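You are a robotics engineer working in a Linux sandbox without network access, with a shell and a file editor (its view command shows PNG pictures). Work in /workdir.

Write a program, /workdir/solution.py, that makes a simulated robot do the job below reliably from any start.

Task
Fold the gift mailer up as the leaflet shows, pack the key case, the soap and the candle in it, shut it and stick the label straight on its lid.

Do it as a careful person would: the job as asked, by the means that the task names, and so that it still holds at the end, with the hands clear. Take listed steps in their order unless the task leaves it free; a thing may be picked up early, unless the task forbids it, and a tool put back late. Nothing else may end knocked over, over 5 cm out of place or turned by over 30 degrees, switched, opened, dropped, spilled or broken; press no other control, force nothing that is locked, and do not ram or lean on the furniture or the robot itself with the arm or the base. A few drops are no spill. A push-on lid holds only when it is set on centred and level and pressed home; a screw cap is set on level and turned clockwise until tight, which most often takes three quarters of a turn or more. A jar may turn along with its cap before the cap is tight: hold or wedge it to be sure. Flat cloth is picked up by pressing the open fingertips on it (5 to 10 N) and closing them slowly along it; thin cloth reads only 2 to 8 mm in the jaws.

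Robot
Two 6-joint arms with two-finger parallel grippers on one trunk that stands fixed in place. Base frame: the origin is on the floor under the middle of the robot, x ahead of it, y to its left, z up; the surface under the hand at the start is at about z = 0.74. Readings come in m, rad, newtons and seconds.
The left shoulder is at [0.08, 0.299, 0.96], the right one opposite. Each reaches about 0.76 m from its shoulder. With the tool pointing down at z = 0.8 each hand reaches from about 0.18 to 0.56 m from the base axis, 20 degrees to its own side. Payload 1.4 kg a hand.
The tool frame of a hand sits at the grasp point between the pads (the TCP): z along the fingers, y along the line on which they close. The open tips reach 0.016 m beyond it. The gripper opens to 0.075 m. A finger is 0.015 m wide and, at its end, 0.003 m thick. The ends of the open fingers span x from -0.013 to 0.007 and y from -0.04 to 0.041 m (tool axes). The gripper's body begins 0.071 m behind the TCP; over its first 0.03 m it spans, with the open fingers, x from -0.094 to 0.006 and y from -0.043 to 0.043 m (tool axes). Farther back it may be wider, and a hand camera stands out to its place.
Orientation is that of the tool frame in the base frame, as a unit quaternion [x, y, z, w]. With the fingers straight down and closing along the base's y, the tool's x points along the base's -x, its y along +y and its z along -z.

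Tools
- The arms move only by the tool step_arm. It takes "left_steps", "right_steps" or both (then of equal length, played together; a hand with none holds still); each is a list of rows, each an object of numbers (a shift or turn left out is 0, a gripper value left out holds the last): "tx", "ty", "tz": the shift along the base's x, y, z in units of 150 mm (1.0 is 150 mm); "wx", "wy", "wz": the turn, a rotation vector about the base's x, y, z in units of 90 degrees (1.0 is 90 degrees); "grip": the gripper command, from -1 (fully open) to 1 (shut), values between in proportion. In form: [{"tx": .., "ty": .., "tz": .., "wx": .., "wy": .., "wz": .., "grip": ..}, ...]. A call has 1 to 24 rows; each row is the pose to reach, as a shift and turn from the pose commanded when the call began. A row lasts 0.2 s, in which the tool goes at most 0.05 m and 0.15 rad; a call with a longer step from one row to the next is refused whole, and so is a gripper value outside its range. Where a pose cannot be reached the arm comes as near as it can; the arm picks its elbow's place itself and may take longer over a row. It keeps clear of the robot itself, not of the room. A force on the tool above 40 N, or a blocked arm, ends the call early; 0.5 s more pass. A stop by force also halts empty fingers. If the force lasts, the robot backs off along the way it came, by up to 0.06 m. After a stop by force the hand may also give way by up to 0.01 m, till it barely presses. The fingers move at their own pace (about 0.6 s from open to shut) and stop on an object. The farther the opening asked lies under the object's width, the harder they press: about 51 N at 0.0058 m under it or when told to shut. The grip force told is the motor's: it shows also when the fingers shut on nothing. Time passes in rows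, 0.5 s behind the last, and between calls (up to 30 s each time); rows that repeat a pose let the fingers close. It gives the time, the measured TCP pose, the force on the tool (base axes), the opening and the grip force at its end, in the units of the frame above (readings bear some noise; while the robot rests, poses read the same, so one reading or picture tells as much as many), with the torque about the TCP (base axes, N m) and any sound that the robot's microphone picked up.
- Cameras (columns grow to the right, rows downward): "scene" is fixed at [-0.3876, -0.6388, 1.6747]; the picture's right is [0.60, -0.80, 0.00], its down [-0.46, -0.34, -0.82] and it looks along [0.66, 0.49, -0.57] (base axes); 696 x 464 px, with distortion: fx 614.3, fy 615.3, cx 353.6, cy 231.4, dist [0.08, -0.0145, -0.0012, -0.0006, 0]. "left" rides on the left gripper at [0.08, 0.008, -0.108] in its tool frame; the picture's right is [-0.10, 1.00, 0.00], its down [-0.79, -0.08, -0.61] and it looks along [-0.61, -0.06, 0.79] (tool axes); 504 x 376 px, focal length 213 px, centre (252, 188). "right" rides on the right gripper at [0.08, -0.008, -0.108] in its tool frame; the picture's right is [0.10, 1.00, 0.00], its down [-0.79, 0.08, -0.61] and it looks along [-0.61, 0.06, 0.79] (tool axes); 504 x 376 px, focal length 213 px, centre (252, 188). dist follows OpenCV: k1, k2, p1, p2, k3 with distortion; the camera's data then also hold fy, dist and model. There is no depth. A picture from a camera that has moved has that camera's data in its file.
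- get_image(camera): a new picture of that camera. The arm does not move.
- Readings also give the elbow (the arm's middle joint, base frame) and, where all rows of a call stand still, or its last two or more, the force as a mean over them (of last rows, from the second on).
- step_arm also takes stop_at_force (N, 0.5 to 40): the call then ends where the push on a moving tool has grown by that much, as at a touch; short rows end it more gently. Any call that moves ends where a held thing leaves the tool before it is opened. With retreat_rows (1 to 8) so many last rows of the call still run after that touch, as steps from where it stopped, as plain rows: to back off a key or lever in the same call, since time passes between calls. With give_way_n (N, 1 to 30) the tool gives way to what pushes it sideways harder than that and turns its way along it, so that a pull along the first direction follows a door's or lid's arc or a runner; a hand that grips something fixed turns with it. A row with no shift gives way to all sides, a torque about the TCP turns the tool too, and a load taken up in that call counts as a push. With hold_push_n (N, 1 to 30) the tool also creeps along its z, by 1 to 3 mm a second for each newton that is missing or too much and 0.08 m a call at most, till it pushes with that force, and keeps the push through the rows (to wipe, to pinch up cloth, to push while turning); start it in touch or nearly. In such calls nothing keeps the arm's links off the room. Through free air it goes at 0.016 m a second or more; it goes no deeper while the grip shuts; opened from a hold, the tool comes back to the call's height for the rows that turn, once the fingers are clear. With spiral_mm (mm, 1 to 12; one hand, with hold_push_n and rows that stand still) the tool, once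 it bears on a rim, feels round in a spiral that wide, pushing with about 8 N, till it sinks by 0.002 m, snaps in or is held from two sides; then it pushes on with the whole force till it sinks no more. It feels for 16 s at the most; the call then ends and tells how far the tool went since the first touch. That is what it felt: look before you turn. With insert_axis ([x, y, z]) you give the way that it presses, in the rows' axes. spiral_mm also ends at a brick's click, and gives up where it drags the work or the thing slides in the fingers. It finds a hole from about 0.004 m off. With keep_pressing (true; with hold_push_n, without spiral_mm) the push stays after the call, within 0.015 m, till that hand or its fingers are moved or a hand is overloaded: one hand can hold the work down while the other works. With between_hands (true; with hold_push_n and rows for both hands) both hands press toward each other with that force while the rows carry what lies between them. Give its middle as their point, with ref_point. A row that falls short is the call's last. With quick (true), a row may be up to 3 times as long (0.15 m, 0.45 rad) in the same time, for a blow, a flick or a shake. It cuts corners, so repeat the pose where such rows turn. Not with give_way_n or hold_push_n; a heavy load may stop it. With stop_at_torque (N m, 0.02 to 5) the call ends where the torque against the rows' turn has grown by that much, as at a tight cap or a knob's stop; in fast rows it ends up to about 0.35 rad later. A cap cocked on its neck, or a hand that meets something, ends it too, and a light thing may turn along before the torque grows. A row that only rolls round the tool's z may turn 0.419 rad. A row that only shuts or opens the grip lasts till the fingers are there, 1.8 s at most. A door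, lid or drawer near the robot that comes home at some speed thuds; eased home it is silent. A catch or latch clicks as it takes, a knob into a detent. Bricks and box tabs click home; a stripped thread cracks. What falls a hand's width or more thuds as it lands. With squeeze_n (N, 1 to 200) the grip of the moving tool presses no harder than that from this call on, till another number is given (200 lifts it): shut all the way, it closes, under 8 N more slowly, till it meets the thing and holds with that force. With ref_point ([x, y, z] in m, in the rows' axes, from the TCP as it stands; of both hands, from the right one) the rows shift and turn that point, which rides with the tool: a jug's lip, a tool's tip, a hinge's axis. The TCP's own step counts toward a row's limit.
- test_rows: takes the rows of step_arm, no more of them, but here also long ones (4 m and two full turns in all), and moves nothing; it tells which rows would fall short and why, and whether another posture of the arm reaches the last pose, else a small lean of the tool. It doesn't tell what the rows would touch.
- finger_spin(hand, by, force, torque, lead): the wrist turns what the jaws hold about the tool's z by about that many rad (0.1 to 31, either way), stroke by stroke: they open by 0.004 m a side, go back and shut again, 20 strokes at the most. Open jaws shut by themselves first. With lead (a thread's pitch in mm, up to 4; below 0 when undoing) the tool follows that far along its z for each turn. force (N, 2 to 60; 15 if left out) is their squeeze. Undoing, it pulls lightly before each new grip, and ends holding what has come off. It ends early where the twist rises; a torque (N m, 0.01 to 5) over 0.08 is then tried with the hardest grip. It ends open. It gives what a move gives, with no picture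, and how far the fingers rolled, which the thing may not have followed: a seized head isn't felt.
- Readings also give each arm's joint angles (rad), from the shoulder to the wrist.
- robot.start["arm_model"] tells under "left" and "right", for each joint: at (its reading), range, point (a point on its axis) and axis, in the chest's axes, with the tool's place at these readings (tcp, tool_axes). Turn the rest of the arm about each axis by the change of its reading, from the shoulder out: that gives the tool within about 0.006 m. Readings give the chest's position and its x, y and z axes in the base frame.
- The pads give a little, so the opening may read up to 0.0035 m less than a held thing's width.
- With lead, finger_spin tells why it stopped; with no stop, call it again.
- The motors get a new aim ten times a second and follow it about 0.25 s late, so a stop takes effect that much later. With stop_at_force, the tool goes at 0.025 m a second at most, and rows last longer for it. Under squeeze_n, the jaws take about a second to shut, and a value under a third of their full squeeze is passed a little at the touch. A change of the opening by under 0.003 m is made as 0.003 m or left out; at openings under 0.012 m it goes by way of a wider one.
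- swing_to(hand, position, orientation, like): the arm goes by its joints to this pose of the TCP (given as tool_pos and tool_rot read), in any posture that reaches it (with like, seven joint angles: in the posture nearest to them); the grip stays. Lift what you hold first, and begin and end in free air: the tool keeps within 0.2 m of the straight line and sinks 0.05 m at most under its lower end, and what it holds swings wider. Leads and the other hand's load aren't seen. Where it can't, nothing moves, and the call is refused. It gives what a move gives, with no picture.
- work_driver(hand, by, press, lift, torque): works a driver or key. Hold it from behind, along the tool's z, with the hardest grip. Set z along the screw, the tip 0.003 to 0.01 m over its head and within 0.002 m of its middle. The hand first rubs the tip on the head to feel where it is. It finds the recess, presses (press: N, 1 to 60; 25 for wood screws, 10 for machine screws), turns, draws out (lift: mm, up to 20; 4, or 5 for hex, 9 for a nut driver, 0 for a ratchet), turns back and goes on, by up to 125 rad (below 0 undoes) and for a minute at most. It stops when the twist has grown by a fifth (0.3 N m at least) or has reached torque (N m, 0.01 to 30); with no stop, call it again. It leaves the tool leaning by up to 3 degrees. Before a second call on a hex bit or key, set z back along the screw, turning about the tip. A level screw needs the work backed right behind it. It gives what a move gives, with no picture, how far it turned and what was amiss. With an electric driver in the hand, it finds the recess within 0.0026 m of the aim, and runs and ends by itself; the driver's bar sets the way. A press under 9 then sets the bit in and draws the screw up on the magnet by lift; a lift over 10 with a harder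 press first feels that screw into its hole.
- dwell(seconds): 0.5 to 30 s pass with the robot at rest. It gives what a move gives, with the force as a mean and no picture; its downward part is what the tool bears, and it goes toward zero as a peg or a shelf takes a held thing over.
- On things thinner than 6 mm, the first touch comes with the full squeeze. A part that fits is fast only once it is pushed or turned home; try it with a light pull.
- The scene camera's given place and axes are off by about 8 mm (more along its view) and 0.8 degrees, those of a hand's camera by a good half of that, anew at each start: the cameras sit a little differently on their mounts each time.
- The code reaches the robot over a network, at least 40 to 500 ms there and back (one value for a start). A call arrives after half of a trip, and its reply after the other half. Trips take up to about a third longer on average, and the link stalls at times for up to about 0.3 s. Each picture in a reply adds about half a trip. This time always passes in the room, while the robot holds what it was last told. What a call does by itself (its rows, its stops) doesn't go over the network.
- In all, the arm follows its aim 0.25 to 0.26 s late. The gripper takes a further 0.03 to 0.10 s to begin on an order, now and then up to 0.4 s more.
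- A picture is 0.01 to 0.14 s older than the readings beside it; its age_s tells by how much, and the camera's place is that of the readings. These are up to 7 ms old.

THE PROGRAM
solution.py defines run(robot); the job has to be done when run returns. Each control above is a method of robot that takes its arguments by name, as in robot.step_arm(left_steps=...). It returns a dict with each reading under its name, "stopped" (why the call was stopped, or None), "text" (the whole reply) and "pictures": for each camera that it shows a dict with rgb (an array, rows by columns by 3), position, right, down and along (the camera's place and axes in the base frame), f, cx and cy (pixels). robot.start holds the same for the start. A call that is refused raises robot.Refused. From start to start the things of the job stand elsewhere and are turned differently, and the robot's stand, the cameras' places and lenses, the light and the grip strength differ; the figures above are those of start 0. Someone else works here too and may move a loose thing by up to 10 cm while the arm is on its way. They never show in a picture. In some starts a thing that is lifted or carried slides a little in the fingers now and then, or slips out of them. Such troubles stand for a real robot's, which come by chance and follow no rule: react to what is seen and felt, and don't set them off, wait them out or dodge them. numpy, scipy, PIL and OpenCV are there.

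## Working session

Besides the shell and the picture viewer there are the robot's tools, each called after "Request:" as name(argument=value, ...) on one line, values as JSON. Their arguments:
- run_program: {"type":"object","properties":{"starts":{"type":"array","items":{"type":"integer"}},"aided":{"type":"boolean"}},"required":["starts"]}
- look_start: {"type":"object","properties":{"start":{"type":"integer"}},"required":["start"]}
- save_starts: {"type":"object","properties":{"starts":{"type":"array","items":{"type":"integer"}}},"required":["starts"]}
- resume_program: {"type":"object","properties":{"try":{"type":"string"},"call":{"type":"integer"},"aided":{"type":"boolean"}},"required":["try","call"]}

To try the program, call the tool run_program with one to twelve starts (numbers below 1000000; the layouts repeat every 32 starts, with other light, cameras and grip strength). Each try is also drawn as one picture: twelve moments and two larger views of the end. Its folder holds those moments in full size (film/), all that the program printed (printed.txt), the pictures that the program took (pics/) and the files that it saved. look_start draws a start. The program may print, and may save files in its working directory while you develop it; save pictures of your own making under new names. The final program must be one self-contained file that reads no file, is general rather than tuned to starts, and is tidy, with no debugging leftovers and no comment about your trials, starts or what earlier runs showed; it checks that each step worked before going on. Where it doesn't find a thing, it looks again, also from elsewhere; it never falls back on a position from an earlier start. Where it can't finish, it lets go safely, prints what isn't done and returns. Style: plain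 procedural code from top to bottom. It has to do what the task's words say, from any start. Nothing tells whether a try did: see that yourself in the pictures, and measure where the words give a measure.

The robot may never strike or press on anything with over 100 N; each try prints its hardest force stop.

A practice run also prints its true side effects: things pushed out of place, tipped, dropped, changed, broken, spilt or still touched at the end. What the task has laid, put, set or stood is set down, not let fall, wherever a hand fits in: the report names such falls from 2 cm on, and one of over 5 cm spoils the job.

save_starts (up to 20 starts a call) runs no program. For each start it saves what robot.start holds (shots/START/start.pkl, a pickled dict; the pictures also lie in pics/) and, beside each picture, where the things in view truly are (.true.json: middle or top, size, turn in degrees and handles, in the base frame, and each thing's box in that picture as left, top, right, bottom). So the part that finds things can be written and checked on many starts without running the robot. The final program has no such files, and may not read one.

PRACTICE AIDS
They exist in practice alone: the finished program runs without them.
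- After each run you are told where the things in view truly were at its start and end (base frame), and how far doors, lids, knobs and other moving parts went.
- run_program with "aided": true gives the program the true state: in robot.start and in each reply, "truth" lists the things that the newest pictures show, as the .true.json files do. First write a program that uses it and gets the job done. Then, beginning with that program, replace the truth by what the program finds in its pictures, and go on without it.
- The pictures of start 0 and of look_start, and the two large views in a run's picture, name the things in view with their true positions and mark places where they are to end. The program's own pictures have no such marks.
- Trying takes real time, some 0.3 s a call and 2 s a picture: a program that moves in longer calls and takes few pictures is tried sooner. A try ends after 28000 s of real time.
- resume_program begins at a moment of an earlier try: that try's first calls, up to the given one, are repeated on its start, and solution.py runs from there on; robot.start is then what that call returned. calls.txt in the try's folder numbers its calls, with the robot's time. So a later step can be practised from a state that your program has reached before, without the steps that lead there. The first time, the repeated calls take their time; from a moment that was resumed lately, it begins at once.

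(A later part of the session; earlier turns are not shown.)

```bash
cd /workdir; cat src/a.py src/c.py
```

```text
"""Folds a gift mailer, packs three gifts in it, shuts it and labels it, with two arms.

Poses are 4x4 matrices in metres.  Places on the mailer are told in millimetres in its own frame:
x to its right, y toward the lid, z up.  The side s is +1 for the right and -1 for the left.
"""
import itertools
import re

import cv2
import numpy as np
from scipy import ndimage
from scipy.spatial.transform import Rotation

# ---------------------------------------------------------------- geometry

EX, EY, EZ = np.eye(3)
TABLE = 0.74


def unit(v):
    v = np.asarray(v, float)
    return v / np.linalg.norm(v)


def sincos(deg):
    return np.sin(np.radians(deg)), np.cos(np.radians(deg))


def rot(axis, deg):
    return cv2.Rodrigues(unit(axis) * np.radians(deg))[0]


def pose(p, R=np.eye(3)):
    T = np.eye(4)
    T[:3, :3], T[:3, 3] = R, p
    return T


def inv(T):
    return pose(-T[:3, :3].T @ T[:3, 3], T[:3, :3].T)


def apply(T, points):
    return np.asarray(points, float) @ T[:3, :3].T + T[:3, 3]


def frame(z, x):
    z = unit(z)
    x = unit(x - z * (x @ z))
    return np.column_stack([x, np.cross(z, x), z])


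def twist(v):
    return pose(v[:3], cv2.Rodrigues(np.asarray(v[3:], float))[0])


def untwist(T):
    return np.r_[T[:3, 3], Rotation.from_matrix(T[:3, :3]).as_rotvec()]


def offset(x, y, z):
    return pose(np.array([x, y, z]) / 1000)


def about(point, axis, deg):
    """A turn about an axis through a point (mm)."""
    R, p = rot(axis, deg), np.array(point) / 1000
    return pose(p - R @ p, R)


def on_table(x, y, yaw):
    return pose([x, y, TABLE], rot(EZ, yaw))


def yaw_of(T):
    return np.degrees(np.arctan2(T[1, 0], T[0, 0]))


def wrap(deg, period=360):
    return (deg + period / 2) % period - period / 2


def between(A, B, t):
    turn = Rotation.from_matrix(B[:3, :3] @ A[:3, :3].T).as_rotvec()
    return pose(A[:3, 3] + t * (B[:3, 3] - A[:3, 3]), cv2.Rodrigues(turn * t)[0] @ A[:3, :3])


def distance(A, B):
    d = untwist(inv(A) @ B)
    return np.linalg.norm(d[:3]), np.linalg.norm(d[3:])


# ---------------------------------------------------------------- the arms

LEFT, RIGHT = -1, 1
NAME = {LEFT: "left", RIGHT: "right"}
Q_LOW = np.array([-2.583, -1.536, 0.035, -1.536, 0.035, -2.059])
Q_HIGH = np.array([3.019, 2.059, 3.054, 1.536, 3.107, 2.059])
Q_REF = np.array([0, 0, np.pi / 2, 0, np.pi / 2, 0])
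TIP = np.array([0.001, 0, 0.016])
WRIST = np.array([-0.044, 0, -0.1663])


def foot(s):
    return np.array([0.06, -0.3 * s, 0.96])


def forward(s, q):
    """The tool's pose at these joint angles, and a point on each joint's axis with its direction."""
    points = foot(s) + [(0, 0, 0), (0.02, 0, 0), (0.02, 0, 0.264), (0.265, 0, 0.324), (0.339, 0, 0.324), (0.339, 0, 0.324)]
    axes = np.array([s * EZ, EY, EY, EY, -s * EZ, s * EX])
    T = np.eye(4)
    for i in range(6):
        points[i], axes[i] = apply(T, points[i]), T[:3, :3] @ axes[i]
        R = cv2.Rodrigues(axes[i] * (q[i] - Q_REF[i]))[0]
        T = pose(points[i] - R @ points[i], R) @ T
    return T @ pose(foot(s) + [0.5053, 0, 0.28], frame(EX, -EZ)), points, axes


def inverse(s, T):
    """The joint angles for a tool pose, or None if it is too far."""
    x, z, w = T[:3, 0], T[:3, 2], apply(T, WRIST) - foot(s)
    yaw = np.arctan2(w[1], w[0])
    out = np.array([np.cos(yaw), np.sin(yaw), 0])
    bend = np.arcsin(np.clip(z @ np.cross(EZ, out), -1, 1))
    pitch = np.pi / 2 - np.arctan2(z @ out, -z[2])
    r, h = np.hypot(w[0], w[1]) - 0.02 - 0.074 * np.cos(pitch), w[2] + 0.074 * np.sin(pitch)
    upper, fore, d = 0.264, np.hypot(0.245, 0.06), np.hypot(r, h)
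    c = (upper ** 2 + d ** 2 - fore ** 2) / (2 * upper * d)
    if abs(c) > 1:
        return None
    shoulder = np.arctan2(r, h) - np.arccos(c)
    slope = np.arctan2(upper * np.cos(shoulder) - h, r - upper * np.sin(shoulder)) + np.arctan2(0.06, 0.245)
    x0 = -np.sin(pitch) * out - np.cos(pitch) * EZ
    roll = np.arctan2(np.cross(x0, x) @ z, x0 @ x)
    return np.array([s * yaw, shoulder, slope - shoulder + np.pi / 2, pitch - slope, np.pi / 2 - s * bend, s * roll])


def slack(s, T):
    """About how far (rad) the arm is from its limits and from the robot's platform in this pose."""
    q = inverse(s, T)
    if q is None:
        return -1.0
    wrist, eye = apply(T, [WRIST, (0.08, 0, -0.108)])
    return min((q - Q_LOW).min(), (Q_HIGH - q).min(), q[2] - 0.35, 8 * (wrist[0] - 0.205), 8 * max(eye[0] - 0.19, eye[2] - 0.93))


def weight_torques(s, q):
    T, P, A = forward(s, q)
    at = np.array([(P[1] + P[2]) / 2, (P[2] + P[3]) / 2, 0.3 * P[3] + 0.7 * P[4], *apply(T, [(-0.044, 0, -0.15), (-0.04, 0, -0.085)])])
    weights = 9.81 * np.array([1.47, 0.98, 0.47, 0.4, 0.7])
    levers = np.array([0 * EZ] + [weights[i - 1:] @ (at[i - 1:] - P[i]) for i in range(1, 6)])
    return levers[:, 0] * A[:, 1] - levers[:, 1] * A[:, 0]


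# ---------------------------------------------------------------- the mailer's shape

CARD = 0.0026
# Each panel of the flat blank: its parent, the crease's distance from the middle, its outline.
PANELS = {
    "base": (None, None, [(88.2, -51.5), (88.2, 51.5), (-88.2, 51.5), (-88.2, -51.5)]),
    "front": ("base", (0, -51.5), [(85, -120.4), (85, -51.5), (-85, -51.5), (-85, -120.4)]),
    "back": ("base", (0, 51.5), [(85, 51.5), (85, 120.4), (-85, 120.4), (-85, 51.5)]),
    "lid": ("back", (0, 120.4), [(77.5, 120.4), (77.5, 220), (-77.5, 220), (-77.5, 120.4)]),
    "tuck": ("lid", (0, 220), [(72.2, 220), (72.2, 263.4), (67.6, 275.7), (55.3, 283.2),
                               (-55.3, 283.2), (-67.6, 275.7), (-72.2, 263.4), (-72.2, 220)]),
}
for side, word in NAME.items():
    for part, parent, crease, outline in (
            (" front ear", "front", 85, [(85, -118.6), (107.6, -116.9), (132.2, -102.5), (132.2, -58), (130, -53), (85, -53)]),
            (" back ear", "back", 85, [(85, 53), (130, 53), (132.2, 58), (132.2, 102.5), (107.6, 116.9), (85, 118.6)]),
            (" outer", "base", 88.2, [(88.2, -52.3), (157.3, -52.3), (157.3, 52.3), (88.2, 52.3)]),
            (" top", word + " outer", 157.3, [(157.3, -48.8), (164.1, -48.8), (164.1, 48.8), (157.3, 48.8)]),
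            (" inner", word + " top", 164.1, [(164.1, -48.6), (231.5, -45.7), (231.5, 45.7), (164.1, 48.6)]),
            (" wing", "lid", 77.5, [(77.5, 123.2), (91.6, 126.6), (106.2, 133.8), (122.3, 147.7), (136.8, 166.5),
                                    (136.8, 192.7), (77.5, 213.8)])):
        PANELS[word + part] = (parent, (crease * side, 0), [(x * side, y) for x, y in outline[::side]])
CREASES = list(PANELS)[1:]
OUTLINES = [np.array(outline) / 1000 for _, _, outline in PANELS.values()]


def bend(name, deg):
    """The turn of a panel about its own crease."""
    x, y = PANELS[name][1]
    return about((x, y, 1.4), (y, -x, 0), deg)


def panel_poses(bends):
    """Where the flat coordinates of each panel lie in the mailer's frame when the creases have these angles."""
    out = {"base": np.eye(4)}
    for name in CREASES:
        out[name] = out[PANELS[name][0]] @ bend(name, bends.get(name, 0))
    return out


def hangs_from(name, crease):
    return name == crease or (name != "base" and hangs_from(PANELS[name][0], crease))


def inside(outline, xy):
    edge, to = np.roll(outline, -1, 0) - outline, xy[:, None] - outline
    return (edge[:, 0] * to[..., 1] - edge[:, 1] * to[..., 0] > -2e-5).all(1)


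def rim_samples():
    """Rows of x, y, tangent, panel number and whether the edge is a cut one, every 4 mm round each panel."""
    rows = []
    for k, (name, outline) in enumerate(zip(PANELS, OUTLINES)):
        kin = [o for other, o in zip(PANELS, OUTLINES) if name == PANELS[other][0] or other == PANELS[name][0]]
        for a, b in zip(outline, np.roll(outline, -1, 0)):
            n, t = int(np.linalg.norm(b - a) / 0.004) - 1, unit(b - a)
            for p in a + np.outer((np.arange(n) + 1) / (n + 1), b - a):
                notch = (name == "front" and np.hypot(p[0], p[1] + 0.12) < 0.014) or (abs(p[0]) > 0.231 and abs(p[1]) < 0.011)
                if not notch:
                    beyond = p + 0.002 * np.array([[t[1], -t[0]]])
                    rows.append([*p, *t, k, not any(inside(o, beyond)[0] for o in kin)])
    return np.array(rows)


RIM = rim_samples()
RIM_PANEL = RIM[:, 4].astype(int)
RIM_MOVES = np.array([[hangs_from(name, crease) for crease in CREASES] for name in PANELS])[RIM_PANEL]


# ---------------------------------------------------------------- moving and looking

class Trouble(Exception):
    """A step did not work."""


state = {"robot": None, "now": None, "aim": {}, "jaws": {LEFT: 75, RIGHT: 75}, "heard": "", "gifts": {}, "slipped": []}


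def begin(robot):
    state["robot"], state["now"] = robot, robot.start
    for s, word in NAME.items():
        state["aim"][s] = reading(s)
        belief["mount"][s] = inv(reading(s)) @ given_camera(robot.start["pictures"][word])


def reading(s):
    now = state["now"]
    return pose(now[NAME[s] + "_tool_pos"], Rotation.from_quat(now[NAME[s] + "_tool_rot"]).as_matrix())


def where(s):
    return true_tool(s, inverse(s, reading(s)))


def aimed(s):
    return true_tool(s, inverse(s, state["aim"][s]))


def opening(s):
    return 1000 * state["now"][NAME[s] + "_opening"]


def force(s):
    return np.array(state["now"][NAME[s] + "_wrist_force"])


def tip(T):
    return apply(T, TIP)


def raised(T, mm):
    return offset(0, 0, mm) @ T


def backed(T, mm):
    return T @ offset(0, 0, -mm)


def hand(s, at, cam, lean=0, tilt=0, point=(1, 0, 16)):
    """The pose that puts a point of the hand at a place (both mm), told for the right hand and mirrored for the left.

    The camera's side faces the azimuth cam; the hand leans toward that side, then tilts toward its -y finger.
    """
    R = frame(-EZ, rot(EZ, cam) @ EX) @ rot(EX, tilt) @ rot(EY, -lean)
    return np.diag([s, 1, 1, 1]) @ pose((np.array(at) - R @ point) / 1000, R) @ np.diag([1, s, 1, 1])


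def command_for(s, T):
    q = motor_angles(s, T)
    if q is None or (q < Q_LOW - 0.15).any() or (q > Q_HIGH + 0.15).any():
        raise Trouble(f"the {NAME[s]} hand cannot reach {np.round(tip(T), 2)}")
    return forward(s, np.clip(q, Q_LOW, Q_HIGH))[0]


def row(s, command, jaws):
    now = state["aim"][s]
    shift = (command[:3, 3] - now[:3, 3]) / 0.15
    turn = Rotation.from_matrix(command[:3, :3] @ now[:3, :3].T).as_rotvec() / (np.pi / 2)
    values = [*shift, *turn, np.clip(1 - jaws / 37.5, -1, 1)]
    return dict(zip(("tx", "ty", "tz", "wx", "wy", "wz", "grip"), map(float, values)))


def play(paths, **options):
    """Run equally long lists of (command, opening), one for each hand that moves."""
    while next(iter(paths.values())):
        rows = {NAME[s] + "_steps": [row(s, *step) for step in path[:24]] for s, path in paths.items()}
        reply = state["now"] = state["robot"].step_arm(**rows, **options)
        state["heard"] += str(reply.get("heard", ""))
        stop = reply["stopped"] and re.search(r"row (\d+)", reply["text"])
        done = min(int(stop.group(1)) if stop else 24, len(next(iter(rows.values()))))
        for s, path in paths.items():
            state["aim"][s], state["jaws"][s] = path[done - 1]
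        if reply["stopped"]:
            state["aim"] = {s: reading(s) for s in NAME}
        if reply["stopped"] and "left the tool" not in reply["stopped"]:
            raise Trouble(reply["stopped"])
        paths = {s: path[done:] for s, path in paths.items()}
        if reply["stopped"]:
            again = {s: (path[0][0] if path else state["aim"][s], state["jaws"][s]) for s, path in paths.items()}
            paths = {s: [(between(state["aim"][s], again[s][0], t), again[s][1]) for t in (0.3, 0.6)] + path for s, path in paths.items()}


def move(ways, step=30, turn=7, **options):
    """Move the hands in step through waypoints, each a pose or (pose, opening), in rows of so many mm and degrees."""
    at = {s: (aimed(s), state["jaws"][s]) for s in ways}
    paths = {s: [] for s in ways}
    for k in range(max(map(len, ways.values()))):
        to = {s: way[min(k, len(way) - 1)] for s, way in ways.items()}
        to = {s: w if isinstance(w, tuple) else (w, at[s][1]) for s, w in to.items()}
        far, wide = np.max([distance(at[s][0], to[s][0]) for s in ways], 0)
        n = max(1, int(np.ceil(max(1000 * far / step, np.degrees(wide) / turn))))
        for s in ways:
            paths[s] += [(command_for(s, between(at[s][0], to[s][0], t)), at[s][1] + t * (to[s][1] - at[s][1]))
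                         for t in np.arange(1, n + 1) / n]
        at = to
    play(paths, **options)


def go(s, *way, **options):
    move({s: way}, **options)


def travel(s, *way, jaws=None):
    """Go through free air by the joints, which never asks for a posture that the arm cannot take."""
    q, path = inverse(s, state["aim"][s]), []
    for T in way:
        goal = inverse(s, command_for(s, T))
        fine = [forward(s, q + t * (goal - q))[0] for t in np.linspace(0, 1, 9)]
        far, wide = 8 * np.max([distance(A, B) for A, B in zip(fine, fine[1:])], 0)
        n = max(1, int(np.ceil(max(far / 0.04, wide / 0.135))))
        path += [(forward(s, q + t * (goal - q))[0], state["jaws"][s] if jaws is None else jaws) for t in np.arange(1, n + 1) / n]
        q = goal
    play({s: path})
    if distance(reading(s), state["aim"][s])[0] > 0.012:
        resync(s, way[-1])


def set_jaws(s, mm, **options):
    play({s: [(state["aim"][s], mm)]}, **options)


def wait(seconds):
    state["now"] = state["robot"].dwell(seconds=seconds)


def resync(s, T):
    """Go to T by an absolute command, after a call in which the robot has shifted the command by itself."""
    C = command_for(s, T)
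    state["now"] = state["robot"].swing_to(hand=NAME[s], position=C[:3, 3].tolist(),
                                           orientation=Rotation.from_matrix(C[:3, :3]).as_quat().tolist())
    state["aim"][s] = C


def settle(s, T, times=2):
    """Correct the command until the fingertips stand where T has them, in spite of the joints' friction."""
    for _ in range(times):
        miss = tip(T) - tip(where(s))
        if np.linalg.norm(miss) > 0.001:
            go(s, pose(0.9 * miss) @ aimed(s))


def steer(goals, **options):
    """Take hands that work against a load to their (pose, opening), by keeping the command ahead by the present lag."""
    lags = {s: np.clip(tip(aimed(s)) - tip(where(s)), -0.028, 0.028) for s in goals}
    move({s: [(pose(lags[s]) @ T, gap)] for s, (T, gap) in goals.items()}, step=7, turn=4, **options)


def feel_down(s, depth, push=4):
    """Lower the hand in small steps until something bears it."""
    for _ in range(int(depth / 3) + 1):
        go(s, raised(aimed(s), -3))
        if tip(where(s))[2] - tip(aimed(s))[2] > 0.002 and force(s)[2] > push:
            return True
    return False


def in_jaws(s, name):
    """Tell the filter that this panel lies flat between the pads of a hand."""
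    q, x = inverse(s, reading(s)), belief["x"]

    def miss(x):
        G = inv(box(x) @ panel_poses(bends(x))[name]) @ true_tool(s, q, x)
        return np.array([apply(G, (0, 0, 0.008))[2] - CARD / 2, G[2, 0], G[2, 2]])
    kalman(np.stack([miss(x + e) - miss(x) for e in 1e-5 * np.eye(len(x))], 1) / 1e-5, -miss(x), np.diag([0.001, 0.03, 0.04]) ** 2)


def picture(source):
    name = NAME.get(source, source)
    return prepare(source, state["robot"].get_image(camera=name)["pictures"][name], state["now"])


def look(*sources):
    """Update the belief about the mailer from these cameras; True if any of them saw it as expected."""
    return max(fit_box(picture(source)) for source in sources) > 0


def find_box(*sources):
    """Look at the mailer where it stands free, and search for it if it is not where it was."""
    expect_box(box(), 3, 2)
    pics = [picture(source) for source in sources]
    if min([fit_box(pic) for pic in pics]) < 0.55:
        expect_box(match_box(pics), 8, 5)
        if max([fit_box(pic) for pic in pics]) < 0.55:
            raise Trouble("the mailer is not to be seen as it should be")
```

```bash
cd /workdir; cat src/d.py
```

```text
# ---------------------------------------------------------------- finding the blank

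def pointing(at, toward, lean, heading):
    """A hand with its tips at a place in the room, pointing down but for a lean toward an azimuth."""
    sn, cs = sincos(toward)
    R = rot([sn, -cs, 0], lean) @ rot(EZ, heading) @ frame(-EZ, -EX)
    return pose(np.array(at) - R @ TIP, R)


def parked(s):
    return pointing([0.22, -0.45 * s, 0.98], 0, 0, -20 * s)


def expect_flat(spread=0.3):
    for name in CREASES:
        expect_bend(name, 0, spread)


def fit_blank(pic):
    start, share = match_blank([pic], box()[:2, 3], 0.06, yaw_of(box()) + np.arange(-10, 11, 2))
    return share > 0.1 and fit_box(pic, start) > 0


def find_blank(*sources):
    """Look at the flat blank, wherever it may have got to.  True if it lies where it was believed to."""
    before, pics = box(), [picture(source) for source in sources]
    expect_box(match_blank(pics, before[:2, 3], 0.15, yaw_of(before) + np.arange(-120, 121, 3))[0], 5, 2)
    expect_flat()
    if not any([fit_box(pic) for pic in pics]):
        raise Trouble("the blank is not to be seen")
    return (np.array(distance(before, box())) < (0.012, 0.06)).all()


def leaflet_foot(pics):
    """How far ahead the wood of the table gives way to the white of the leaflet."""
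    xs, votes = np.arange(0.84, 0.55, -0.004), 0
    for pic in pics:
        r, g, b = np.log(cv2.GaussianBlur(pic["rgb"].astype(np.float32), (0, 0), 1) + 4).transpose(2, 0, 1)
        wood = (r - b > 0.25) & (r - g > 0.05) & (r - g < 0.4)
        warmth, light = (r - b) / np.median((r - b)[wood]), (r > np.median(r[wood]) - 0.5) & (r - b > -0.2)
        votes += np.nansum(top_view(pic, light * np.where(warmth < 0.6, 1.0, -1.0), xs, np.arange(-0.15, 0.08, 0.005), TABLE), 1)
    return xs[np.cumsum(votes).argmax()]


def survey():
    """Find the blank and the leaflet, and learn the errors of both arms by looking at the blank from several sides."""
    pics = {s: [prepare(s, state["now"]["pictures"][word], state["now"])] for s, word in NAME.items()}
    move({s: [parked(s)] for s in NAME})
    views = [picture("scene")]
    for s in NAME:
        for x, y, z, toward, lean, heading in ((0.4, 0.06, 0.89, 30, 15, 30), (0.38, 0.05, 0.82, 90, 35, -20), (0.4, 0.03, 0.83, 40, 25, 100)):
            go(s, pointing((x, 0.02 - s * y, z), s * toward, lean, s * heading))
            pics[s].append(picture(s))
        go(s, parked(s))
        if not fit_mount(s, pics[s]):
            print(f"The {NAME[s]} camera's mount could not be checked.")
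        views += pics[s][1:]
    expect_box(match_blank(views, (0.42, 0.03), 0.25, np.arange(0, 360, 4))[0], 20, 2.5)
    expect_flat()
    fits = [fit_blank(pic) for pic in views]
    if not any(fits[1:4]) or not any(fits[4:]):
        raise Trouble("the blank is not to be seen")
    state["leaflet"], state["table edge"] = leaflet_foot(views[1:]), apply(box(), RIM[:, :3] * (1, 1, 0))[:, 0].min()
    print(sum(fits), "leaflet %.3f" % state["leaflet"], end=" "); align(); tell("survey")  #D


# ---------------------------------------------------------------- turning the blank on the table

# Here places on the table and on the blank are complex numbers, and a blank's pose is its middle and its heading.
# One fingertip pins the blank at a pivot, while another pushes it round by a place on its rim, which has an inward normal.
PIVOTS = np.array([-85j, 0, 80j, 160j, 240j] + [x * s + y * 1j for s in NAME for x, y in (
    (65, 0), (130, 0), (200, 0), (105, -80), (105, 85), (105, 175))]) / 1000
PUSHED, INWARD = np.array([((x * s + y * 1j) / 1000, nx * s + ny * 1j) for s in NAME for x, y, nx, ny in (
    (205, -47, 0, 1), (205, 47, 0, -1), (165, -49, 0, 1), (165, 49, 0, -1), (132, -85, -1, 0), (132, 85, -1, 0),
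    (60, -120, 0, 1), (137, 180, -1, 0), (115, 201, -0.33, -0.94), (72, 245, -1, 0), (35, 283, 0, -1))]).T
CORNERS = RIM[RIM[:, 5] > 0][::6, :2] @ (1, 1j)


def spot(T):
    return T[0, 3] + 1j * T[1, 3]


def feeder_edge():
    """How far to the left the label feeder reaches."""
    return apply(state["label"], [(-0.06, -0.033, 0), (-0.06, 0.097, 0), (0.06, -0.033, 0)])[:, 1].max()


def feeder_gap(places):
    """How far places are from the label feeder."""
    F = state["label"] @ offset(0, 26, 0)
    local = (places - spot(F)) / (F[0, 0] + 1j * F[1, 0])
    return np.hypot(np.maximum(0, abs(local.real) - 0.06), np.maximum(0, abs(local.imag) - 0.071))


def free_room(middle, heading):
    """How far a blank in these poses stays from the leaflet, the feeder and the gifts, and its middle from the table's edge."""
    rim = middle[..., None] + heading[..., None] * CORNERS
    gaps = np.minimum(feeder_gap(rim), np.minimum(state["leaflet"] - rim.real, GIFT_SIDE - rim.imag)).min(-1)
    return np.minimum(gaps, (middle + 0.06j * heading).real - min(state["table edge"], 0.3) - 0.07)


def footprint(s, tips, stance):
    """Places under a hand's camera, body, wrist and forearm, and whether its fingertips can work on the table there."""
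    out = tips - (0.06 - 0.3j * s)
    places = tips[..., None] + (out / abs(out))[..., None] * (-0.03 - 0.08 * stance, 0.075 * stance - 0.015, 0.045 * stance - 0.06, -0.14)
    fine = (abs(out) < 0.53) & (tips.real > max(0.25, state["table edge"] + 0.015)) & (tips.imag * s < 0.12)
    return places, fine & (places[..., :3].real.min(-1) > 0.21) & (feeder_gap(places[..., :2]).min(-1) > 0.055)


def strokes(middle, heading):
    """Each push that is possible now, as hand, stance, pivot, place on the rim, normal, angle, and the pose that it gives."""
    found, least = [], min(0.018, free_room(np.array(middle), np.array(heading)) - 0.001)
    for way in (1, -1):
        angles = way * np.radians(np.arange(0, 101, 5))
        turn, pivots = np.exp(1j * angles), (middle + heading * PIVOTS)[:, None]
        middles = pivots + turn * (middle - pivots)
        lever = PUSHED - PIVOTS[:, None]
        p, c = np.nonzero(((1j * way * lever / INWARD).real > 0.75 * abs(lever)) & ~np.isin(PUSHED, state["slipped"][-3:]))
        free = free_room(middles, heading * turn)[p] > least
        tips = pivots[p] + turn * heading * (lever[p, c] - 0.01 * INWARD[c])[:, None]
        for s, stance in itertools.product(NAME, (1, 1j, -1j)):
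            (pin, pin_fine), (pusher, fine) = footprint(-s, pivots[p], 1), footprint(s, tips, stance)
            fine &= abs(pusher[..., None] - pin[..., None, :]).min((-1, -2)) > 0.125
            # The sloping side of a fingertip would ride up on the card.
            fine &= abs(np.angle(turn * heading * INWARD[c][:, None] / (stance * (tips - (0.06 - 0.3j * s))))) > 1.3
            i, k = np.nonzero(np.logical_and.accumulate(free & fine & pin_fine, 1)[:, 2:])
            found.append([s + 0 * i, stance + 0 * i, PIVOTS[p[i]], PUSHED[c[i]], INWARD[c[i]], angles[k + 2],
                          middles[p[i], k + 2], heading * turn[k + 2]])
    return np.hstack(found).T


def off_goal(middle, heading, margin):
    """How far a blank is from the poses in which its left flap can be taken, in about the number of pushes that it needs."""
    return sum(np.maximum(0, miss + margin) for miss in (
        (abs(np.degrees(np.angle(1j * heading))) - 15) / 70, (abs(middle.real - 0.365) - 0.06) / 0.15, (abs(middle.imag) - 0.125) / 0.15))


def next_stroke():
    """The first push of the shortest series that brings the blank to its goal."""
    poses, firsts = [(spot(box()), np.exp(1j * np.radians(yaw_of(box()))))], [None]
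    for _ in range(9):
        options = [strokes(*start) for start in poses]
        firsts = np.vstack([own if first is None else np.tile(first, (len(own), 1)) for own, first in zip(options, firsts)])
        options = np.vstack(options)
        middles, headings = options[:, 6:].T
        if not len(options):
            break
        cost = off_goal(middles, headings, 0.1)
        if cost.min() == 0:
            return firsts[np.argmin(100 * cost + off_goal(middles, headings, 0.2) + 0.02 * abs(firsts[:, 5]))]
        cells = np.round([middles.real / 0.02, middles.imag / 0.03, np.angle(headings) / 0.15]).T
        kinds = np.unique(cells, axis=0, return_index=True)[1]
        best = kinds[np.argsort(cost[kinds])[:60]]
        poses, firsts = options[best, 6:], firsts[best]
    raise Trouble("there is no room to turn the blank")


def fingertip(s, place, z, stance=1):
    """A hand's pose over a place.  The stance is the turn of its camera away from the side of its shoulder."""
    out = np.angle(place - (0.06 - 0.3j * s), True)
    return pointing((place.real, place.imag, TABLE + z / 1000), out, 15, out + np.angle(stance, True))


def push_round(s, stance, pivot, pushed, inward, angle):
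    """Make one push.  False if the blank did not follow it."""
    def place(on_blank):
        return spot(box() @ pose([on_blank.real, on_blank.imag, 0]))
    for k, at, turn in ((s, pushed - 0.012 * inward, stance), (-s, pivot, 1)):
        travel(k, fingertip(k, place(at), 130, turn), fingertip(k, place(at), 60, turn), jaws=0)
    if not find_blank("scene", s, -s):
        overlook()
        return True
    pivot, start, touch = place(pivot), place(pushed - 0.012 * inward), place(pushed)
    move({-s: [fingertip(-s, pivot, z) for z in (12, 0)], s: [fingertip(s, start, z, stance) for z in (12, 0)]}, step=12)
    arc = pivot + (touch - pivot) * np.exp(1j * angle * np.linspace(0, 1, 2 + int(abs(angle) / 0.15)))
    go(s, *[fingertip(s, at, 0, stance) for at in arc], step=4, hold_push_n=1)
    print("%.0f" % (1000 * (tip(where(s))[2] - TABLE)), end=" ")  #D
    move({-s: [fingertip(-s, pivot, z) for z in (0, 70)], s: [fingertip(s, arc[-1], z, stance) for z in (20, 70)]}, step=15)
    resync(s, fingertip(s, arc[-1], 75, stance))
    expect_box(about(1000 * np.array([pivot.real, pivot.imag, 0]), EZ, np.degrees(angle)) @ box(), 10, 5)
    expected = yaw_of(box())
    overlook()
    return abs(wrap(yaw_of(box()) - expected)) < 0.6 * abs(np.degrees(angle))


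def overlook():
    move({s: [raised(aimed(s), max(0, 120 - 1000 * (tip(aimed(s))[2] - TABLE))), fingertip(s, 0.43 - 0.27j * s, 190)] for s in NAME})
    print("at %.3f %.3f %.0f" % (*box()[:2, 3], yaw_of(box())), end=" ")  #D
    find_blank("scene", LEFT, RIGHT)
    print("is %.3f %.3f %.0f" % (*box()[:2, 3], yaw_of(box())))  #D


def turn_blank():
    """Bring the blank to lie in front of the robot, with its lid away from it."""
    overlook()
    for _ in range(20):
        if off_goal(spot(box()), np.exp(1j * np.radians(yaw_of(box()))), 0) == 0:
            return
        s, stance, pivot, pushed, inward, angle, *_ = next_stroke()
        print("LR"[int(s.real > 0)], stance, np.round(1000 * pivot), np.round(1000 * pushed), round(np.degrees(angle.real)), end=" ")  #D
        if not push_round(int(s.real), stance, pivot, pushed, inward, angle.real):
            state["slipped"].append(pushed)
    raise Trouble("the blank could not be turned")


# ---------------------------------------------------------------- folding

def away(s):
    return on_table(min(box()[0, 3], 0.39), box()[1, 3], -90) @ hand(s, (230, -20, 200), -90, 10, -10)


def holding(s, name):
    """The hand's pose in the flat coordinates of the panel that it holds."""
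    return inv(panel(name)) @ where(s)


def expect_held(s, name, grip, mm, deg, lying=False, **angles):
    for crease, (angle, spread) in angles.items():
        expect_bend(crease.replace("_", " "), angle, spread)
    expect_box(where(s) @ inv(grip) @ inv(panel_poses(bends())[name]), mm, deg, lying)
    in_jaws(s, name)


def card_in(s):
    return 1.2 < opening(s) < 4.5


def take_flap(s):
    """Pin the blank, flick the end of a side flap up with a fingertip, get under it and grip it.  True if that worked."""
    def pin(z):
        return box() @ hand(-s, (0, 18, z), -60, 20, -15)

    def edge(x, z, tilt=22, lean=0):
        return box() @ hand(s, (x, 22, z), -90, lean, -tilt, (1, -12, 16))
    move({-s: [(pin(40), 0)], s: [(edge(240, 60), 24)]})
    if not find_blank("scene", -s, s):
        return False
    go(-s, pin(-1), step=10)
    look(s)
    go(s, edge(237, 12), edge(237, 0), step=10)
    go(s, edge(221, 0), step=1, hold_push_n=1)
    go(s, edge(221, 7), edge(239, 7), edge(237, 0), step=3)
    go(s, edge(222, 0), step=1, hold_push_n=1)
    go(s, edge(221, 20), edge(216, 32, 45, 10), edge(203, 38, 56, 20), step=4)
    resync(s, edge(203, 38, 56, 20))
    go(s, (box() @ hand(s, (200.5, 22, 38.8), -90, 20, -56), 0))
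    set_jaws(s, 0)
    print("flap", opening(s), end=" ")  #D
    go(-s, pin(30), pin(130))
    return card_in(s)


WALL_GRIP = hand(RIGHT, (50, -99.5, 1.4), 0, 42, 90)


def hand_over():
    """Tip the blank up by its left flap, and take its front wall with the right hand.  True if that worked."""
    flap_grip, flat = hand(LEFT, (208, 22, 1.4), -90, 20, -90), on_table(min(0.37, state["leaflet"] - 0.31), 0.04, -75)
    B = flat @ about((55, 283, 0), -EX, 45) @ about((55, 0, 0), EY, 10)
    travel(RIGHT, parked(RIGHT))
    go(LEFT, between(box(), flat, 0.6) @ inv(box()) @ aimed(LEFT), B @ flap_grip, step=20)
    if not card_in(LEFT):
        return False
    expect_flat(2)
    expect_held(LEFT, "left inner", flap_grip, 8, 4, left_outer=(0, 5), left_top=(0, 4), left_inner=(0, 4))
    travel(RIGHT, *[backed(B @ WALL_GRIP @ offset(0, 15, 0), mm) for mm in (90, 55)], jaws=75)
    for _ in range(3):
        look("scene", RIGHT)
        tell("lifted")  #D
        G = panel("front") @ WALL_GRIP
        go(RIGHT, backed(G, 45), G)
        settle(RIGHT, G)
        set_jaws(RIGHT, 0)
        print("wall", opening(RIGHT), end=" ")  #D
        if card_in(RIGHT):
            A = aimed(LEFT)
            set_jaws(LEFT, 30)
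            go(LEFT, backed(A, 50))
            expect_flat(2)
            expect_held(RIGHT, "front", WALL_GRIP, 4, 3, left_outer=(0, 5), left_top=(0, 4), left_inner=(0, 4))
            look("scene", LEFT)
            tell("handed")  #D
            return card_in(RIGHT)
        set_jaws(RIGHT, 75)
        go(RIGHT, backed(G, 55))
        expect_box(box(), 12, 5, False)
    raise Trouble("the front wall could not be gripped")


def take_blank():
    for _ in range(6):
        turn_blank()
        if take_flap(LEFT) and hand_over():
            return
        for s in NAME:
            set_jaws(s, 24)
            go(s, backed(aimed(s), 30))
        expect_box(box(), 20, 10)
    raise Trouble("the blank could not be picked up")


def crease_back_wall():
    """With the front wall in one hand and a wing of the lid in the other, shut the blank like a book."""
    grip, wing_grip = holding(RIGHT, "front"), hand(LEFT, (85, 182, 1.3), -90, -22, -90)
    B = raised(on_table(min(0.44, state["leaflet"] - 0.235), 0.02, -51), 220) @ about((0, 0, 0), EY, 21) @ about((0, 0, 0), -EX, 31)
    travel(LEFT, parked(LEFT), jaws=60)
    go(RIGHT, B @ grip)
    expect_held(RIGHT, "front", grip, 3, 1.5, front=(0, 3), back=(0, 2), lid=(0, 2))
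    travel(LEFT, backed(B @ wing_grip, 100), backed(B @ wing_grip, 70))
    look("scene")
    tell("book")  #D
    G = panel("left wing") @ wing_grip
    go(LEFT, backed(G, 65), G)
    settle(LEFT, G)
    set_jaws(LEFT, 0)
    print("wing", opening(LEFT), end=" ")  #D
    grip, G = holding(RIGHT, "front"), holding(LEFT, "back")

    def shut(deg, beyond=0, lid=0):
        return where(RIGHT) @ inv(grip) @ bend("back", deg) @ bend("lid", lid) @ offset(0, 0, beyond) @ G
    go(LEFT, *[shut(deg, 10) for deg in range(22, 160, 22)], step=12)
    for _ in range(3):
        go(LEFT, pose(tip(shut(163, 10)) - tip(where(LEFT))) @ aimed(LEFT))
    ang("front", "back", "lid")  #D
    wait(14)
    go(LEFT, shut(145, 0, -15), shut(125, 0, -35), shut(110, 0, -48), step=12)
    go(LEFT, shut(100, 0, -20), step=12)
    set_jaws(LEFT, 50)
    go(LEFT, backed(shut(100, 0, -20), 75))
    expect_held(RIGHT, "front", grip, 3, 2, front=(0, 5), back=(86, 6), lid=(-14, 6), left_wing=(0, 3),
                left_back_ear=(-30, 12), right_back_ear=(-30, 12))
    look("scene", RIGHT)
    tell("creased")  #D
    travel(LEFT, parked(LEFT))


def lay_down(B):
    """Set the blank down by its front wall, which bends that wall upright."""
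    grip = state["grip"] = holding(RIGHT, "front")

    def at(pitch, front, z=0):
        return raised(B, z) @ about((0, 51.5, 0), -EX, pitch) @ bend("front", front) @ grip
    go(RIGHT, at(50, 0, 60))
    go(RIGHT, at(50, 0, 5), at(35, 25), at(20, 55), at(0, 90, 9), step=12, turn=5)
    feel_down(RIGHT, 18)
    expect_held(RIGHT, "front", grip, 6, 3, True, front=(87, 3), back=(bends()["back"], 4))
    travel(LEFT, away(LEFT))
    look("scene", LEFT)
    tell("laid")  #D
```

```bash
cd /workdir; cat src/e.py src/f.py src/dev.py
```

```text
def shifted(T, x, y, z):
    """A pose moved by so many mm along the mailer's axes."""
    return pose(box()[:3, :3] @ (x, y, z) / 1000) @ T


def front_grip(s):
    return hand(s, (50, -51.5, 49), 0, 42, 0)


def expect_standing(s, mm=4, deg=2):
    """The mailer lies on the table, with its front wall in this hand."""
    expect_held(s, "front", state["grip"], mm, deg, True)


def inspect(s, *others):
    travel(s, away(s))
    return look("scene", s, *others)


def nudge_back_wall(s):
    """Push the standing lid forward from behind, so that the back wall comes to rest as upright as its crease lets it."""
    def at(x, y, z):
        return box() @ hand(s, (x, y - bends()["lid"], z), -160, -33, -20)
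    go(s, at(175, 45, 110), at(175, 110, 125), at(108, 110, 125), at(108, 75, 125))
    go(s, at(108, 48, 125), at(108, 68, 125), step=8)
    go(s, at(175, 65, 150))
    expect_bend("back", 86, 4)


def fold_ears(s, loose):
    """Push both ears of a side round until they lie on their walls, from where they spring back to a right angle."""
    B = box()

    def push(e, deg, r=35, up=0):
        sn, cs = sincos(deg)
        x, y, edge = 85 + r * cs + 3 * sn, e * (51.5 - r * sn + 3 * cs), (4, 0, 15)
        if e < 0:
            return B @ hand(s, (x, y, 37 + up), -160, *(np.interp(deg, (80, 150), v) for v in ((-36, -41), (-26, 7))), edge)
        # The back wall gives way: start low on its ear, and follow the wall as it leans back.
        at = x, y, np.interp(deg, (20, 80), (15, 35)) + up
        first, last = hand(s, at, -90, -4, -50, edge), hand(s, at, -160, -22, np.interp(deg, (100, 170), (-48, -53)), edge)
        wall = about((0, 51.5, 0), -EX, np.interp(deg, (60, 170), (2, 22 if loose else 7)))
        return B @ wall @ between(first, last, np.clip((deg - 20) / 80, 0, 1))
    for e, name in ((-1, NAME[s] + " front ear"), (1, NAME[s] + " back ear")):
        travel(s, push(e, 5, 85, 45 if e < 0 else 25), jaws=0)
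        go(s, push(e, -20, 72, 5), push(e, -32 - 8 * e, 52), *[push(e, deg) for deg in range(-20 - 10 * (e + 1), 181, 20)], step=10)
        ang(name)  #D
        wait(2)
        go(s, *[push(e, deg) for deg in (150, 120, 100)], shifted(push(e, 100), 70 * s, 0, 15), step=15)
        expect_bend(name, 92, 8)
    if loose:
        nudge_back_wall(s)
    expect_standing(-s)
    inspect(s)
    tell("ears")  #D


def press_top(s, middle):
    """Press the inner edge of a double wall's top down, which seats its tab fully and wedges the ears."""
    T = box() @ hand(s, (middle - 2, -5, 77), -90, 35)
    go(s, (raised(T, 12), 0), T)
    settle(s, T)
    feel_down(s, 18, 12)
    go(s, raised(T, 25))


def roll_side(s, loose):
    """Raise a side flap, roll it over the ears between the open fingers, pinch it and press its tab home."""
    B, H, word = box(), where(-s), NAME[s]

    def jaws(x, z, tilt, lean, gap, y=-2):
        return B @ hand(s, (x, y, z), -90, lean, -tilt, (1, -gap / 2, 16)), gap

    def sw(): ang(word + " outer", word + " top", word + " inner")  #D
    def lifted(z, front):
        return B @ offset(0, 0.45 * z, z) @ bend("front", front) @ state["grip"]
    rest = 50 if loose else 86
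    move({s: [jaws(275, 170, 30, 15, 0), jaws(265, 85, 45, 15, 0, 35)], -s: [lifted(25, (rest + 80) / 2), lifted(110, rest)]})
    go(s, jaws(203, 82, 48, 15, 0, 35), step=20)
    move({s: [jaws(200, 45, 50, 22, 0, 5), jaws(184, 72, 50, 30, 0)], -s: [lifted(25, (rest + 80) / 2), raised(H, 4)]}, step=10, turn=3)
    settle(-s, raised(H, 4))
    feel_down(-s, 9)
    go(s, jaws(150, 92, 50, 30, 0), jaws(160, 60, 50, 32, 55), step=12)
    go(s, jaws(140, 50, 50, 35, 60), jaws(91, 50, 50, 35, 60), step=8)
    sw()  #D
    go(s, jaws(91, 48, 35, 40, 60), jaws(91, 48, 5, 40, 60), step=10, turn=4)
    state["heard"] = ""
    go(s, jaws(90, 42, 0, 42, 45, 5), jaws(90, 32, 0, 44, 40, 15), jaws(90, 28, 0, 45, 32, 22), step=5)
    sw()  #D
    go(s, *[jaws(90, 27, 0, 45, gap, 22) for gap in (28, 24, 20, 16, 13)], step=2)
    sw()  #D
    for squeeze in (6, 10, 16):
        go(s, jaws(85, 27, 0, 45, 0, 22), squeeze_n=squeeze)
        middle = abs(1000 * apply(inv(B), tip(where(s)))[0])
        for z in range(22, 6, -3):
            go(s, jaws(85, z, 0, 45, 0, 22), step=2)
            if "click" in state["heard"] or force(s)[2] > 18:
                break
        sw(); ang("front", "back")  #D
        if "click" in state["heard"]:
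            break
    set_jaws(s, 28, squeeze_n=200)
    go(s, jaws(99, 30, 0, 45, 28, 22), jaws(99, 90, 0, 45, 28, 0))
    press_top(s, middle)
    if "click" not in state["heard"]:
        raise Trouble("no click")
    for part, deg, spread in (("outer", 89.7, 0.4), ("top", 87, 1), ("inner", 93, 1), ("front ear", 90, 1), ("back ear", 90, 1)):
        expect_bend(f"{word} {part}", deg, spread)
    expect_standing(-s)
    inspect(s)
    tell("rolled")  #D


def take_front(s):
    G = panel("front") @ inv(bend("front", 90)) @ front_grip(s)
    travel(s, raised(backed(G, 60), 110), backed(G, 60), jaws=26)
    go(s, backed(G, 35), G)
    settle(s, G)
    set_jaws(s, 0)
    if not card_in(s):
        raise Trouble("the front wall could not be gripped")
    in_jaws(s, "front")
    state["grip"] = holding(s, "front")


def let_go(s):
    set_jaws(s, 22)
    go(s, backed(aimed(s), 45), raised(backed(aimed(s), 60), 130))


def change_hands(s, B):
    """Take the front wall over with this hand, and move the mailer to B."""
    take_front(s)
    let_go(-s)
    travel(-s, parked(-s))
    slide(s, B)


def slide(s, B):
    H = B @ inv(box()) @ aimed(s)
    go(s, raised(aimed(s), 3), raised(H, 3), H, step=15, turn=4)
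    expect_standing(s)
    inspect(-s)
    tell("slid")  #D


def fold_box():
    take_blank()
    crease_back_wall()
    y = max(-0.02, feeder_edge() + 0.255)
    lay_down(on_table(0.387, y, -92 + 70 * y))
    mark("laid")  #D
    fold_ears(LEFT, True)
    roll_side(LEFT, True)
    mark("rolled")  #D
    change_hands(LEFT, on_table(0.38, max(0.04, feeder_edge() + 0.325), -86))
    fold_ears(RIGHT, False)
    roll_side(RIGHT, False)
    mark("rolled2")  #D


# ---------------------------------------------------------------- shutting

def standing_lid():
    """The mailer's frame, tipped with the lid so that the lid stands upright in it."""
    return panel("lid") @ inv(panel_poses({"back": 90})["lid"])


def wing_jaws(s, L, x, y, gap, z=126):
    """The hand beside the lid, with the tip of its front finger at x, y."""
    return L @ hand(s, (x, y, z), 180, -55, 0, (1, -gap / 2 - 1, 16)), gap


def fold_wing(s):
    """Push a wing forward and round with the front finger, then pinch it flat on the lid."""
    for _ in range(3):
        L = standing_lid()

        def push(deg, r=42):
            sn, cs = sincos(deg)
            return wing_jaws(s, L, 77.5 + r * cs + 4 * sn, 51.5 - r * sn + 4 * cs, 58)
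        travel(s, wing_jaws(s, L, 180, 78, 58, 170)[0], jaws=58)
        go(s, wing_jaws(s, L, 160, 78, 58, 145), wing_jaws(s, L, 120, 78, 58), wing_jaws(s, L, 120, 64, 58))
        go(s, *map(push, (0, 20, 40, 60, 80, 105, 130)), step=8)
        go(s, wing_jaws(s, L, 48, 43, 10), step=4)
        go(s, wing_jaws(s, L, 48, 48, 0), squeeze_n=25)
        ang(NAME[s] + " wing", "lid", "back"); print(opening(s), end=" ")  #D
        if 3.8 < opening(s) < 9:
            return
        leave_wing(s)
        expect_bend(NAME[s] + " wing", 50, 40)
        inspect(s)
    raise Trouble(f"the {NAME[s]} wing could not be folded")


def leave_wing(s):
    L = standing_lid()
    go(s, wing_jaws(s, L, 48, 20, 45), wing_jaws(s, L, 90, 5, 60), wing_jaws(s, L, 150, 20, 60, 145), step=12, squeeze_n=200)
    expect_bend(NAME[s] + " wing", 100, 5)


def lid_point(lid, tuck, name, flat_y):
    """A place (mm) on the outside of the lid or its flap, half way along them, when they are bent so."""
    return 1000 * apply(panel_poses({"back": bends()["back"], "lid": lid, "tuck": tuck})[name], (0, flat_y / 1000, -0.001))


def shut_lid(s):
    """Bend the flap over with the front finger, take lid and flap between the fingertips and steer the flap in."""
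    B, held, lid0 = box(), where(-s), bends()["lid"]

    def vee(lid, tuck=120, wide=0):
        front, pitch = lid_point(lid, tuck, "tuck", 267), max(0, 0.6 * (lid - 30))
        gap = wide + 44 / sincos(lid - pitch)[1]
        return B @ about(front, EX, pitch) @ hand(s, front + (5, 0, 2), 0, 30, 0, (1, gap / 2, 16)), gap

    def press(lid):
        return B @ hand(s, lid_point(lid, 0, "lid", 175) + (5, 0, 2), 0, 30, 0, (1, -38, 16)), 75
    set_jaws(-s, 0, squeeze_n=200)
    go(s, shifted(aimed(s), 30 * s, 0, 50))
    travel(s, shifted(vee(lid0, 0, 20)[0], 150 * s, 28, 5), jaws=64)
    go(s, shifted(vee(lid0, 0, 20)[0], 0, 28, 0), vee(lid0, 0, 20))
    for tuck, yields in ((15, 3), (30, 5), (45, 6), (60, 6), (75, 5), (90, 4), (105, 2), (120, 0)):
        steer({s: vee(lid0 + yields, tuck, 20), -s: (held, 0)})
    steer({s: vee(lid0), -s: (held, 0)})
    ang("back", "lid", "tuck")  #D
    leave_wing(-s)
    stop = B @ hand(-s, (35, 53, 25), -90, -8, -50, (6, 0, 16))
    travel(-s, shifted(stop, -110 * s, 25, 70), jaws=0)
    go(-s, shifted(stop, -50 * s, 25, 15), shifted(stop, 0, 20, 0), stop)
    for lid in (10, 20, 30, 40, 48, 55, 60, 64):
        steer({s: vee(lid, min(120, 174 - lid))})
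        if lid in (40, 55, 64): ang("lid", "tuck", "left wing", "right wing")  #D
        if np.linalg.norm(force(s)) > 25:
            raise Trouble("the lid jams")
    for lid in (62, 72, 82, 92, 97):
        go(s, press(lid), step=5, turn=4)
        if lid in (62, 97): ang("lid", "tuck")  #D
        if np.linalg.norm(force(s)) > 22:
            break
    wait(5)
    go(s, raised(aimed(s), 70))
    go(-s, shifted(stop, 0, 20, 0), shifted(stop, -50 * s, 25, 15), shifted(stop, -90 * s, 25, 110))


def shut_box():
    find_box("scene", RIGHT)
    take_front(LEFT)
    y = max(0.02, feeder_edge() + 0.25)
    slide(LEFT, on_table(0.34, y, -90 + 130 * y))
    fold_wing(RIGHT)
    let_go(LEFT)
    expect_box(box(), 6, 4)
    expect_bend("lid", bends()["lid"], 4)
    expect_bend("right wing", 172, 1)
    in_jaws(RIGHT, "lid")
    inspect(LEFT)
    tell("pinched")  #D
    fold_wing(LEFT)
    wait(8)
    leave_wing(LEFT)
    mark("wings")  #D
    shut_lid(LEFT)
    for name, deg, spread in (("front", 89.5, 0.5), ("back", 90.5, 0.7), ("lid", 88, 3), ("tuck", 90, 1), ("left wing", 103, 1), ("right wing", 103, 1)):
        expect_bend(name, deg, spread)
    move({s: [(away(s), 75)] for s in NAME})
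    find_box("scene", LEFT, RIGHT)
    tell("shut"); mark("shut")  #D
    if bends()["lid"] < 82:
        raise Trouble("the lid is not shut")

# ---- development only
import pickle, copy, base64, zlib, warnings, time as _time; warnings.simplefilter("ignore")
LOG = []; DEV = {"tf": {}, "D": np.eye(4), "n0": 0}
np.set_printoptions(precision=1, suppress=True, linewidth=200)
TN = {"base": "", "front": " front wall", "back": " back wall", "lid": " lid", "tuck": " tuck flap"}
TC = {"base": (0, 0), "front": (0, -86), "back": (0, 86), "lid": (0, 170.3), "tuck": (0, 251)}
for _n, _s in (("left", -1), ("right", 1)):
    for _a, _b, _c in (("back ear", "back ear", (107.6, 84.6)), ("front ear", "front ear", (107.6, -84.6)), ("inner", "inner wall", (197.85, 0)), ("wing", "lid wing", (102.2, 170)), ("outer", "outer wall", (122.9, 0)), ("top", "wall top", (160.9, 0))):
        TN[_n + " " + _a] = f" {_n} {_b}"; TC[_n + " " + _a] = (_c[0] * _s, _c[1])
def snap(): return copy.deepcopy(({k: v for k, v in state.items() if k not in ("robot", "now")}, belief, DEV))
class Spy:
    def __init__(self, robot): self.r = robot; self.start = robot.start; self.Refused = robot.Refused
    def __getattr__(self, name):
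        def call(**k):
            r = getattr(self.r, name)(**k); LOG.append([name, dict(r), k.get("camera"), None])
            if r.get("stopped"): print("STOP", calls(), r["stopped"][:30], end=" ")
            if "out of reach" in r["text"]: print("SHORT", calls(), r["text"].split("out of reach")[1][35:110].split("\n")[0])
            if "heard" in r["text"]: print("HEARD", str(r.get("heard"))[:12], end=" ")
            if r.get("truth"): DEV["truth"] = r["truth"]; true_state()
            return r
        return call
def calls(): return DEV["n0"] + len(LOG)
_fit_box = fit_box
def fit_box(pic, start=None):
    before = snap(); share = _fit_box(pic, start)
    if LOG: LOG[-1][3] = (pic.get("fit"), share, before, pic.get("q"))
    if not share: print("NOFIT", calls(), end=" ")
    return share
MARKS = {}
def mark(name):
    wait(0.5); MARKS[name] = (calls(), snap()); print("MARK", name, calls())
def save(): pickle.dump((LOG, MARKS, DEV["n0"]), open("log.pkl", "wb"))
def restore(robot):
    n, (st, b, d) = pickle.loads(zlib.decompress(base64.b64decode(SAVED)))
    state.update(st, robot=Spy(robot), now=robot.start); belief.update(b); DEV.update(d, n0=n)
def true_state():
    t = {k["name"]: k for k in DEV.get("truth", [])}; F = DEV["tf"]; seen = []
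    for n in TN:
        k = t.get("gift mailer" + TN[n])
        if k and "now" in k: F[n] = k["now"]
        if k and (n == "base" or PANELS[n][0] in seen): seen.append(n)
    DEV["fresh"] = [n for n in TN if "gift mailer" + TN[n] in t]
    if len(seen) < 3: return None, F
    P = panel_poses(F)
    A = np.array([apply(P[n], [TC[n][0] / 1000, TC[n][1] / 1000, 0.0013]) for n in seen]); B = np.array([t["gift mailer" + TN[n]]["centre"] for n in seen])
    R = Rotation.align_vectors(B - B.mean(0), A - A.mean(0))[0].as_matrix()
    return DEV["D"] @ pose(B.mean(0) - R @ A.mean(0), R), F
def ab(n): return "".join(w[0] for w in n.split()) if " " in n else n[:2]
def tell(tag="", est=True):
    B, F = true_state(); b = bends()
    d = "?" if B is None else "%.0f %.0f %.0f|%.0f %.0f %.0f" % (*(untwist(inv(box()) @ B) * np.repeat([1000, 57.3], 3)),)
    print(tag, "[%s]" % d, " ".join("%s=%.0f%s" % (ab(n), v, "/%.0f" % b[n] if est and abs(b[n] - v) > 3 else "") for n, v in F.items() if n in DEV["fresh"] and (abs(v) > 2.5 or abs(b[n]) > 4)))
def ang(*names):
    true_state(); print("<" + " ".join("%.0f" % DEV["tf"].get(n, 0) + "?" * (n not in DEV["fresh"]) for n in names) + ">", end=" ")
def brief(s, point=(1, 0, 16)):
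    p = apply(inv(box()) @ where(s), np.array(point) * [1, s, 1] / 1000) * 1000
    print("(%.0f %.0f %.0f|%.0f %.0f %.0f)" % (*p, *(box()[:3, :3] @ force(s))), end=" ")
def align():
    DEV["D"] = np.eye(4); B = true_state()[0]
    if B is not None: DEV["D"] = on_table(box()[0, 3], box()[1, 3], yaw_of(box())) @ inv(on_table(B[0, 3], B[1, 3], yaw_of(B)))
def gt(name):
    k = {k["name"]: k for k in DEV.get("truth", [])}.get(name)
    if k is None: print("{?}", end=" "); return
    c = apply(DEV["D"], k["centre"]); B = true_state()[0]; t = c - tip(where(LEFT))
    print("{tip %.0f %.0f %.0f z%.0f tilt %s" % (*(1000 * t), 1000 * (c[2] - TABLE), k.get("tilt")), "" if B is None or np.linalg.norm(c - B[:3, 3]) > .1 else "box %.0f %.0f %.0f" % (*(1000 * apply(inv(B), c)[:2]), wrap(k["yaw"] - yaw_of(B), 180)), end="} ")
def guarded(f):
    def run(robot):
        try: f(robot)
        except Exception as e:
            import traceback; print("FAILED", repr(e)[:150], [(k.name, k.lineno) for k in traceback.extract_tb(e.__traceback__)][1:5])
        finally: save()
    run.inner = f
    return run
def lt(tag, E):
    k = {k["name"]: k for k in DEV.get("truth", [])}.get("label")
    print(tag, k and (np.round(1000 * apply(inv(E) @ DEV["D"], k["centre"])), round(wrap(k["yaw"] + yaw_of(DEV["D"]) - yaw_of(E))), k["tilt"], k["foot_top_z"]), np.round(1000 * apply(inv(E), tip(where(RIGHT)))), np.round(force(RIGHT)))
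```

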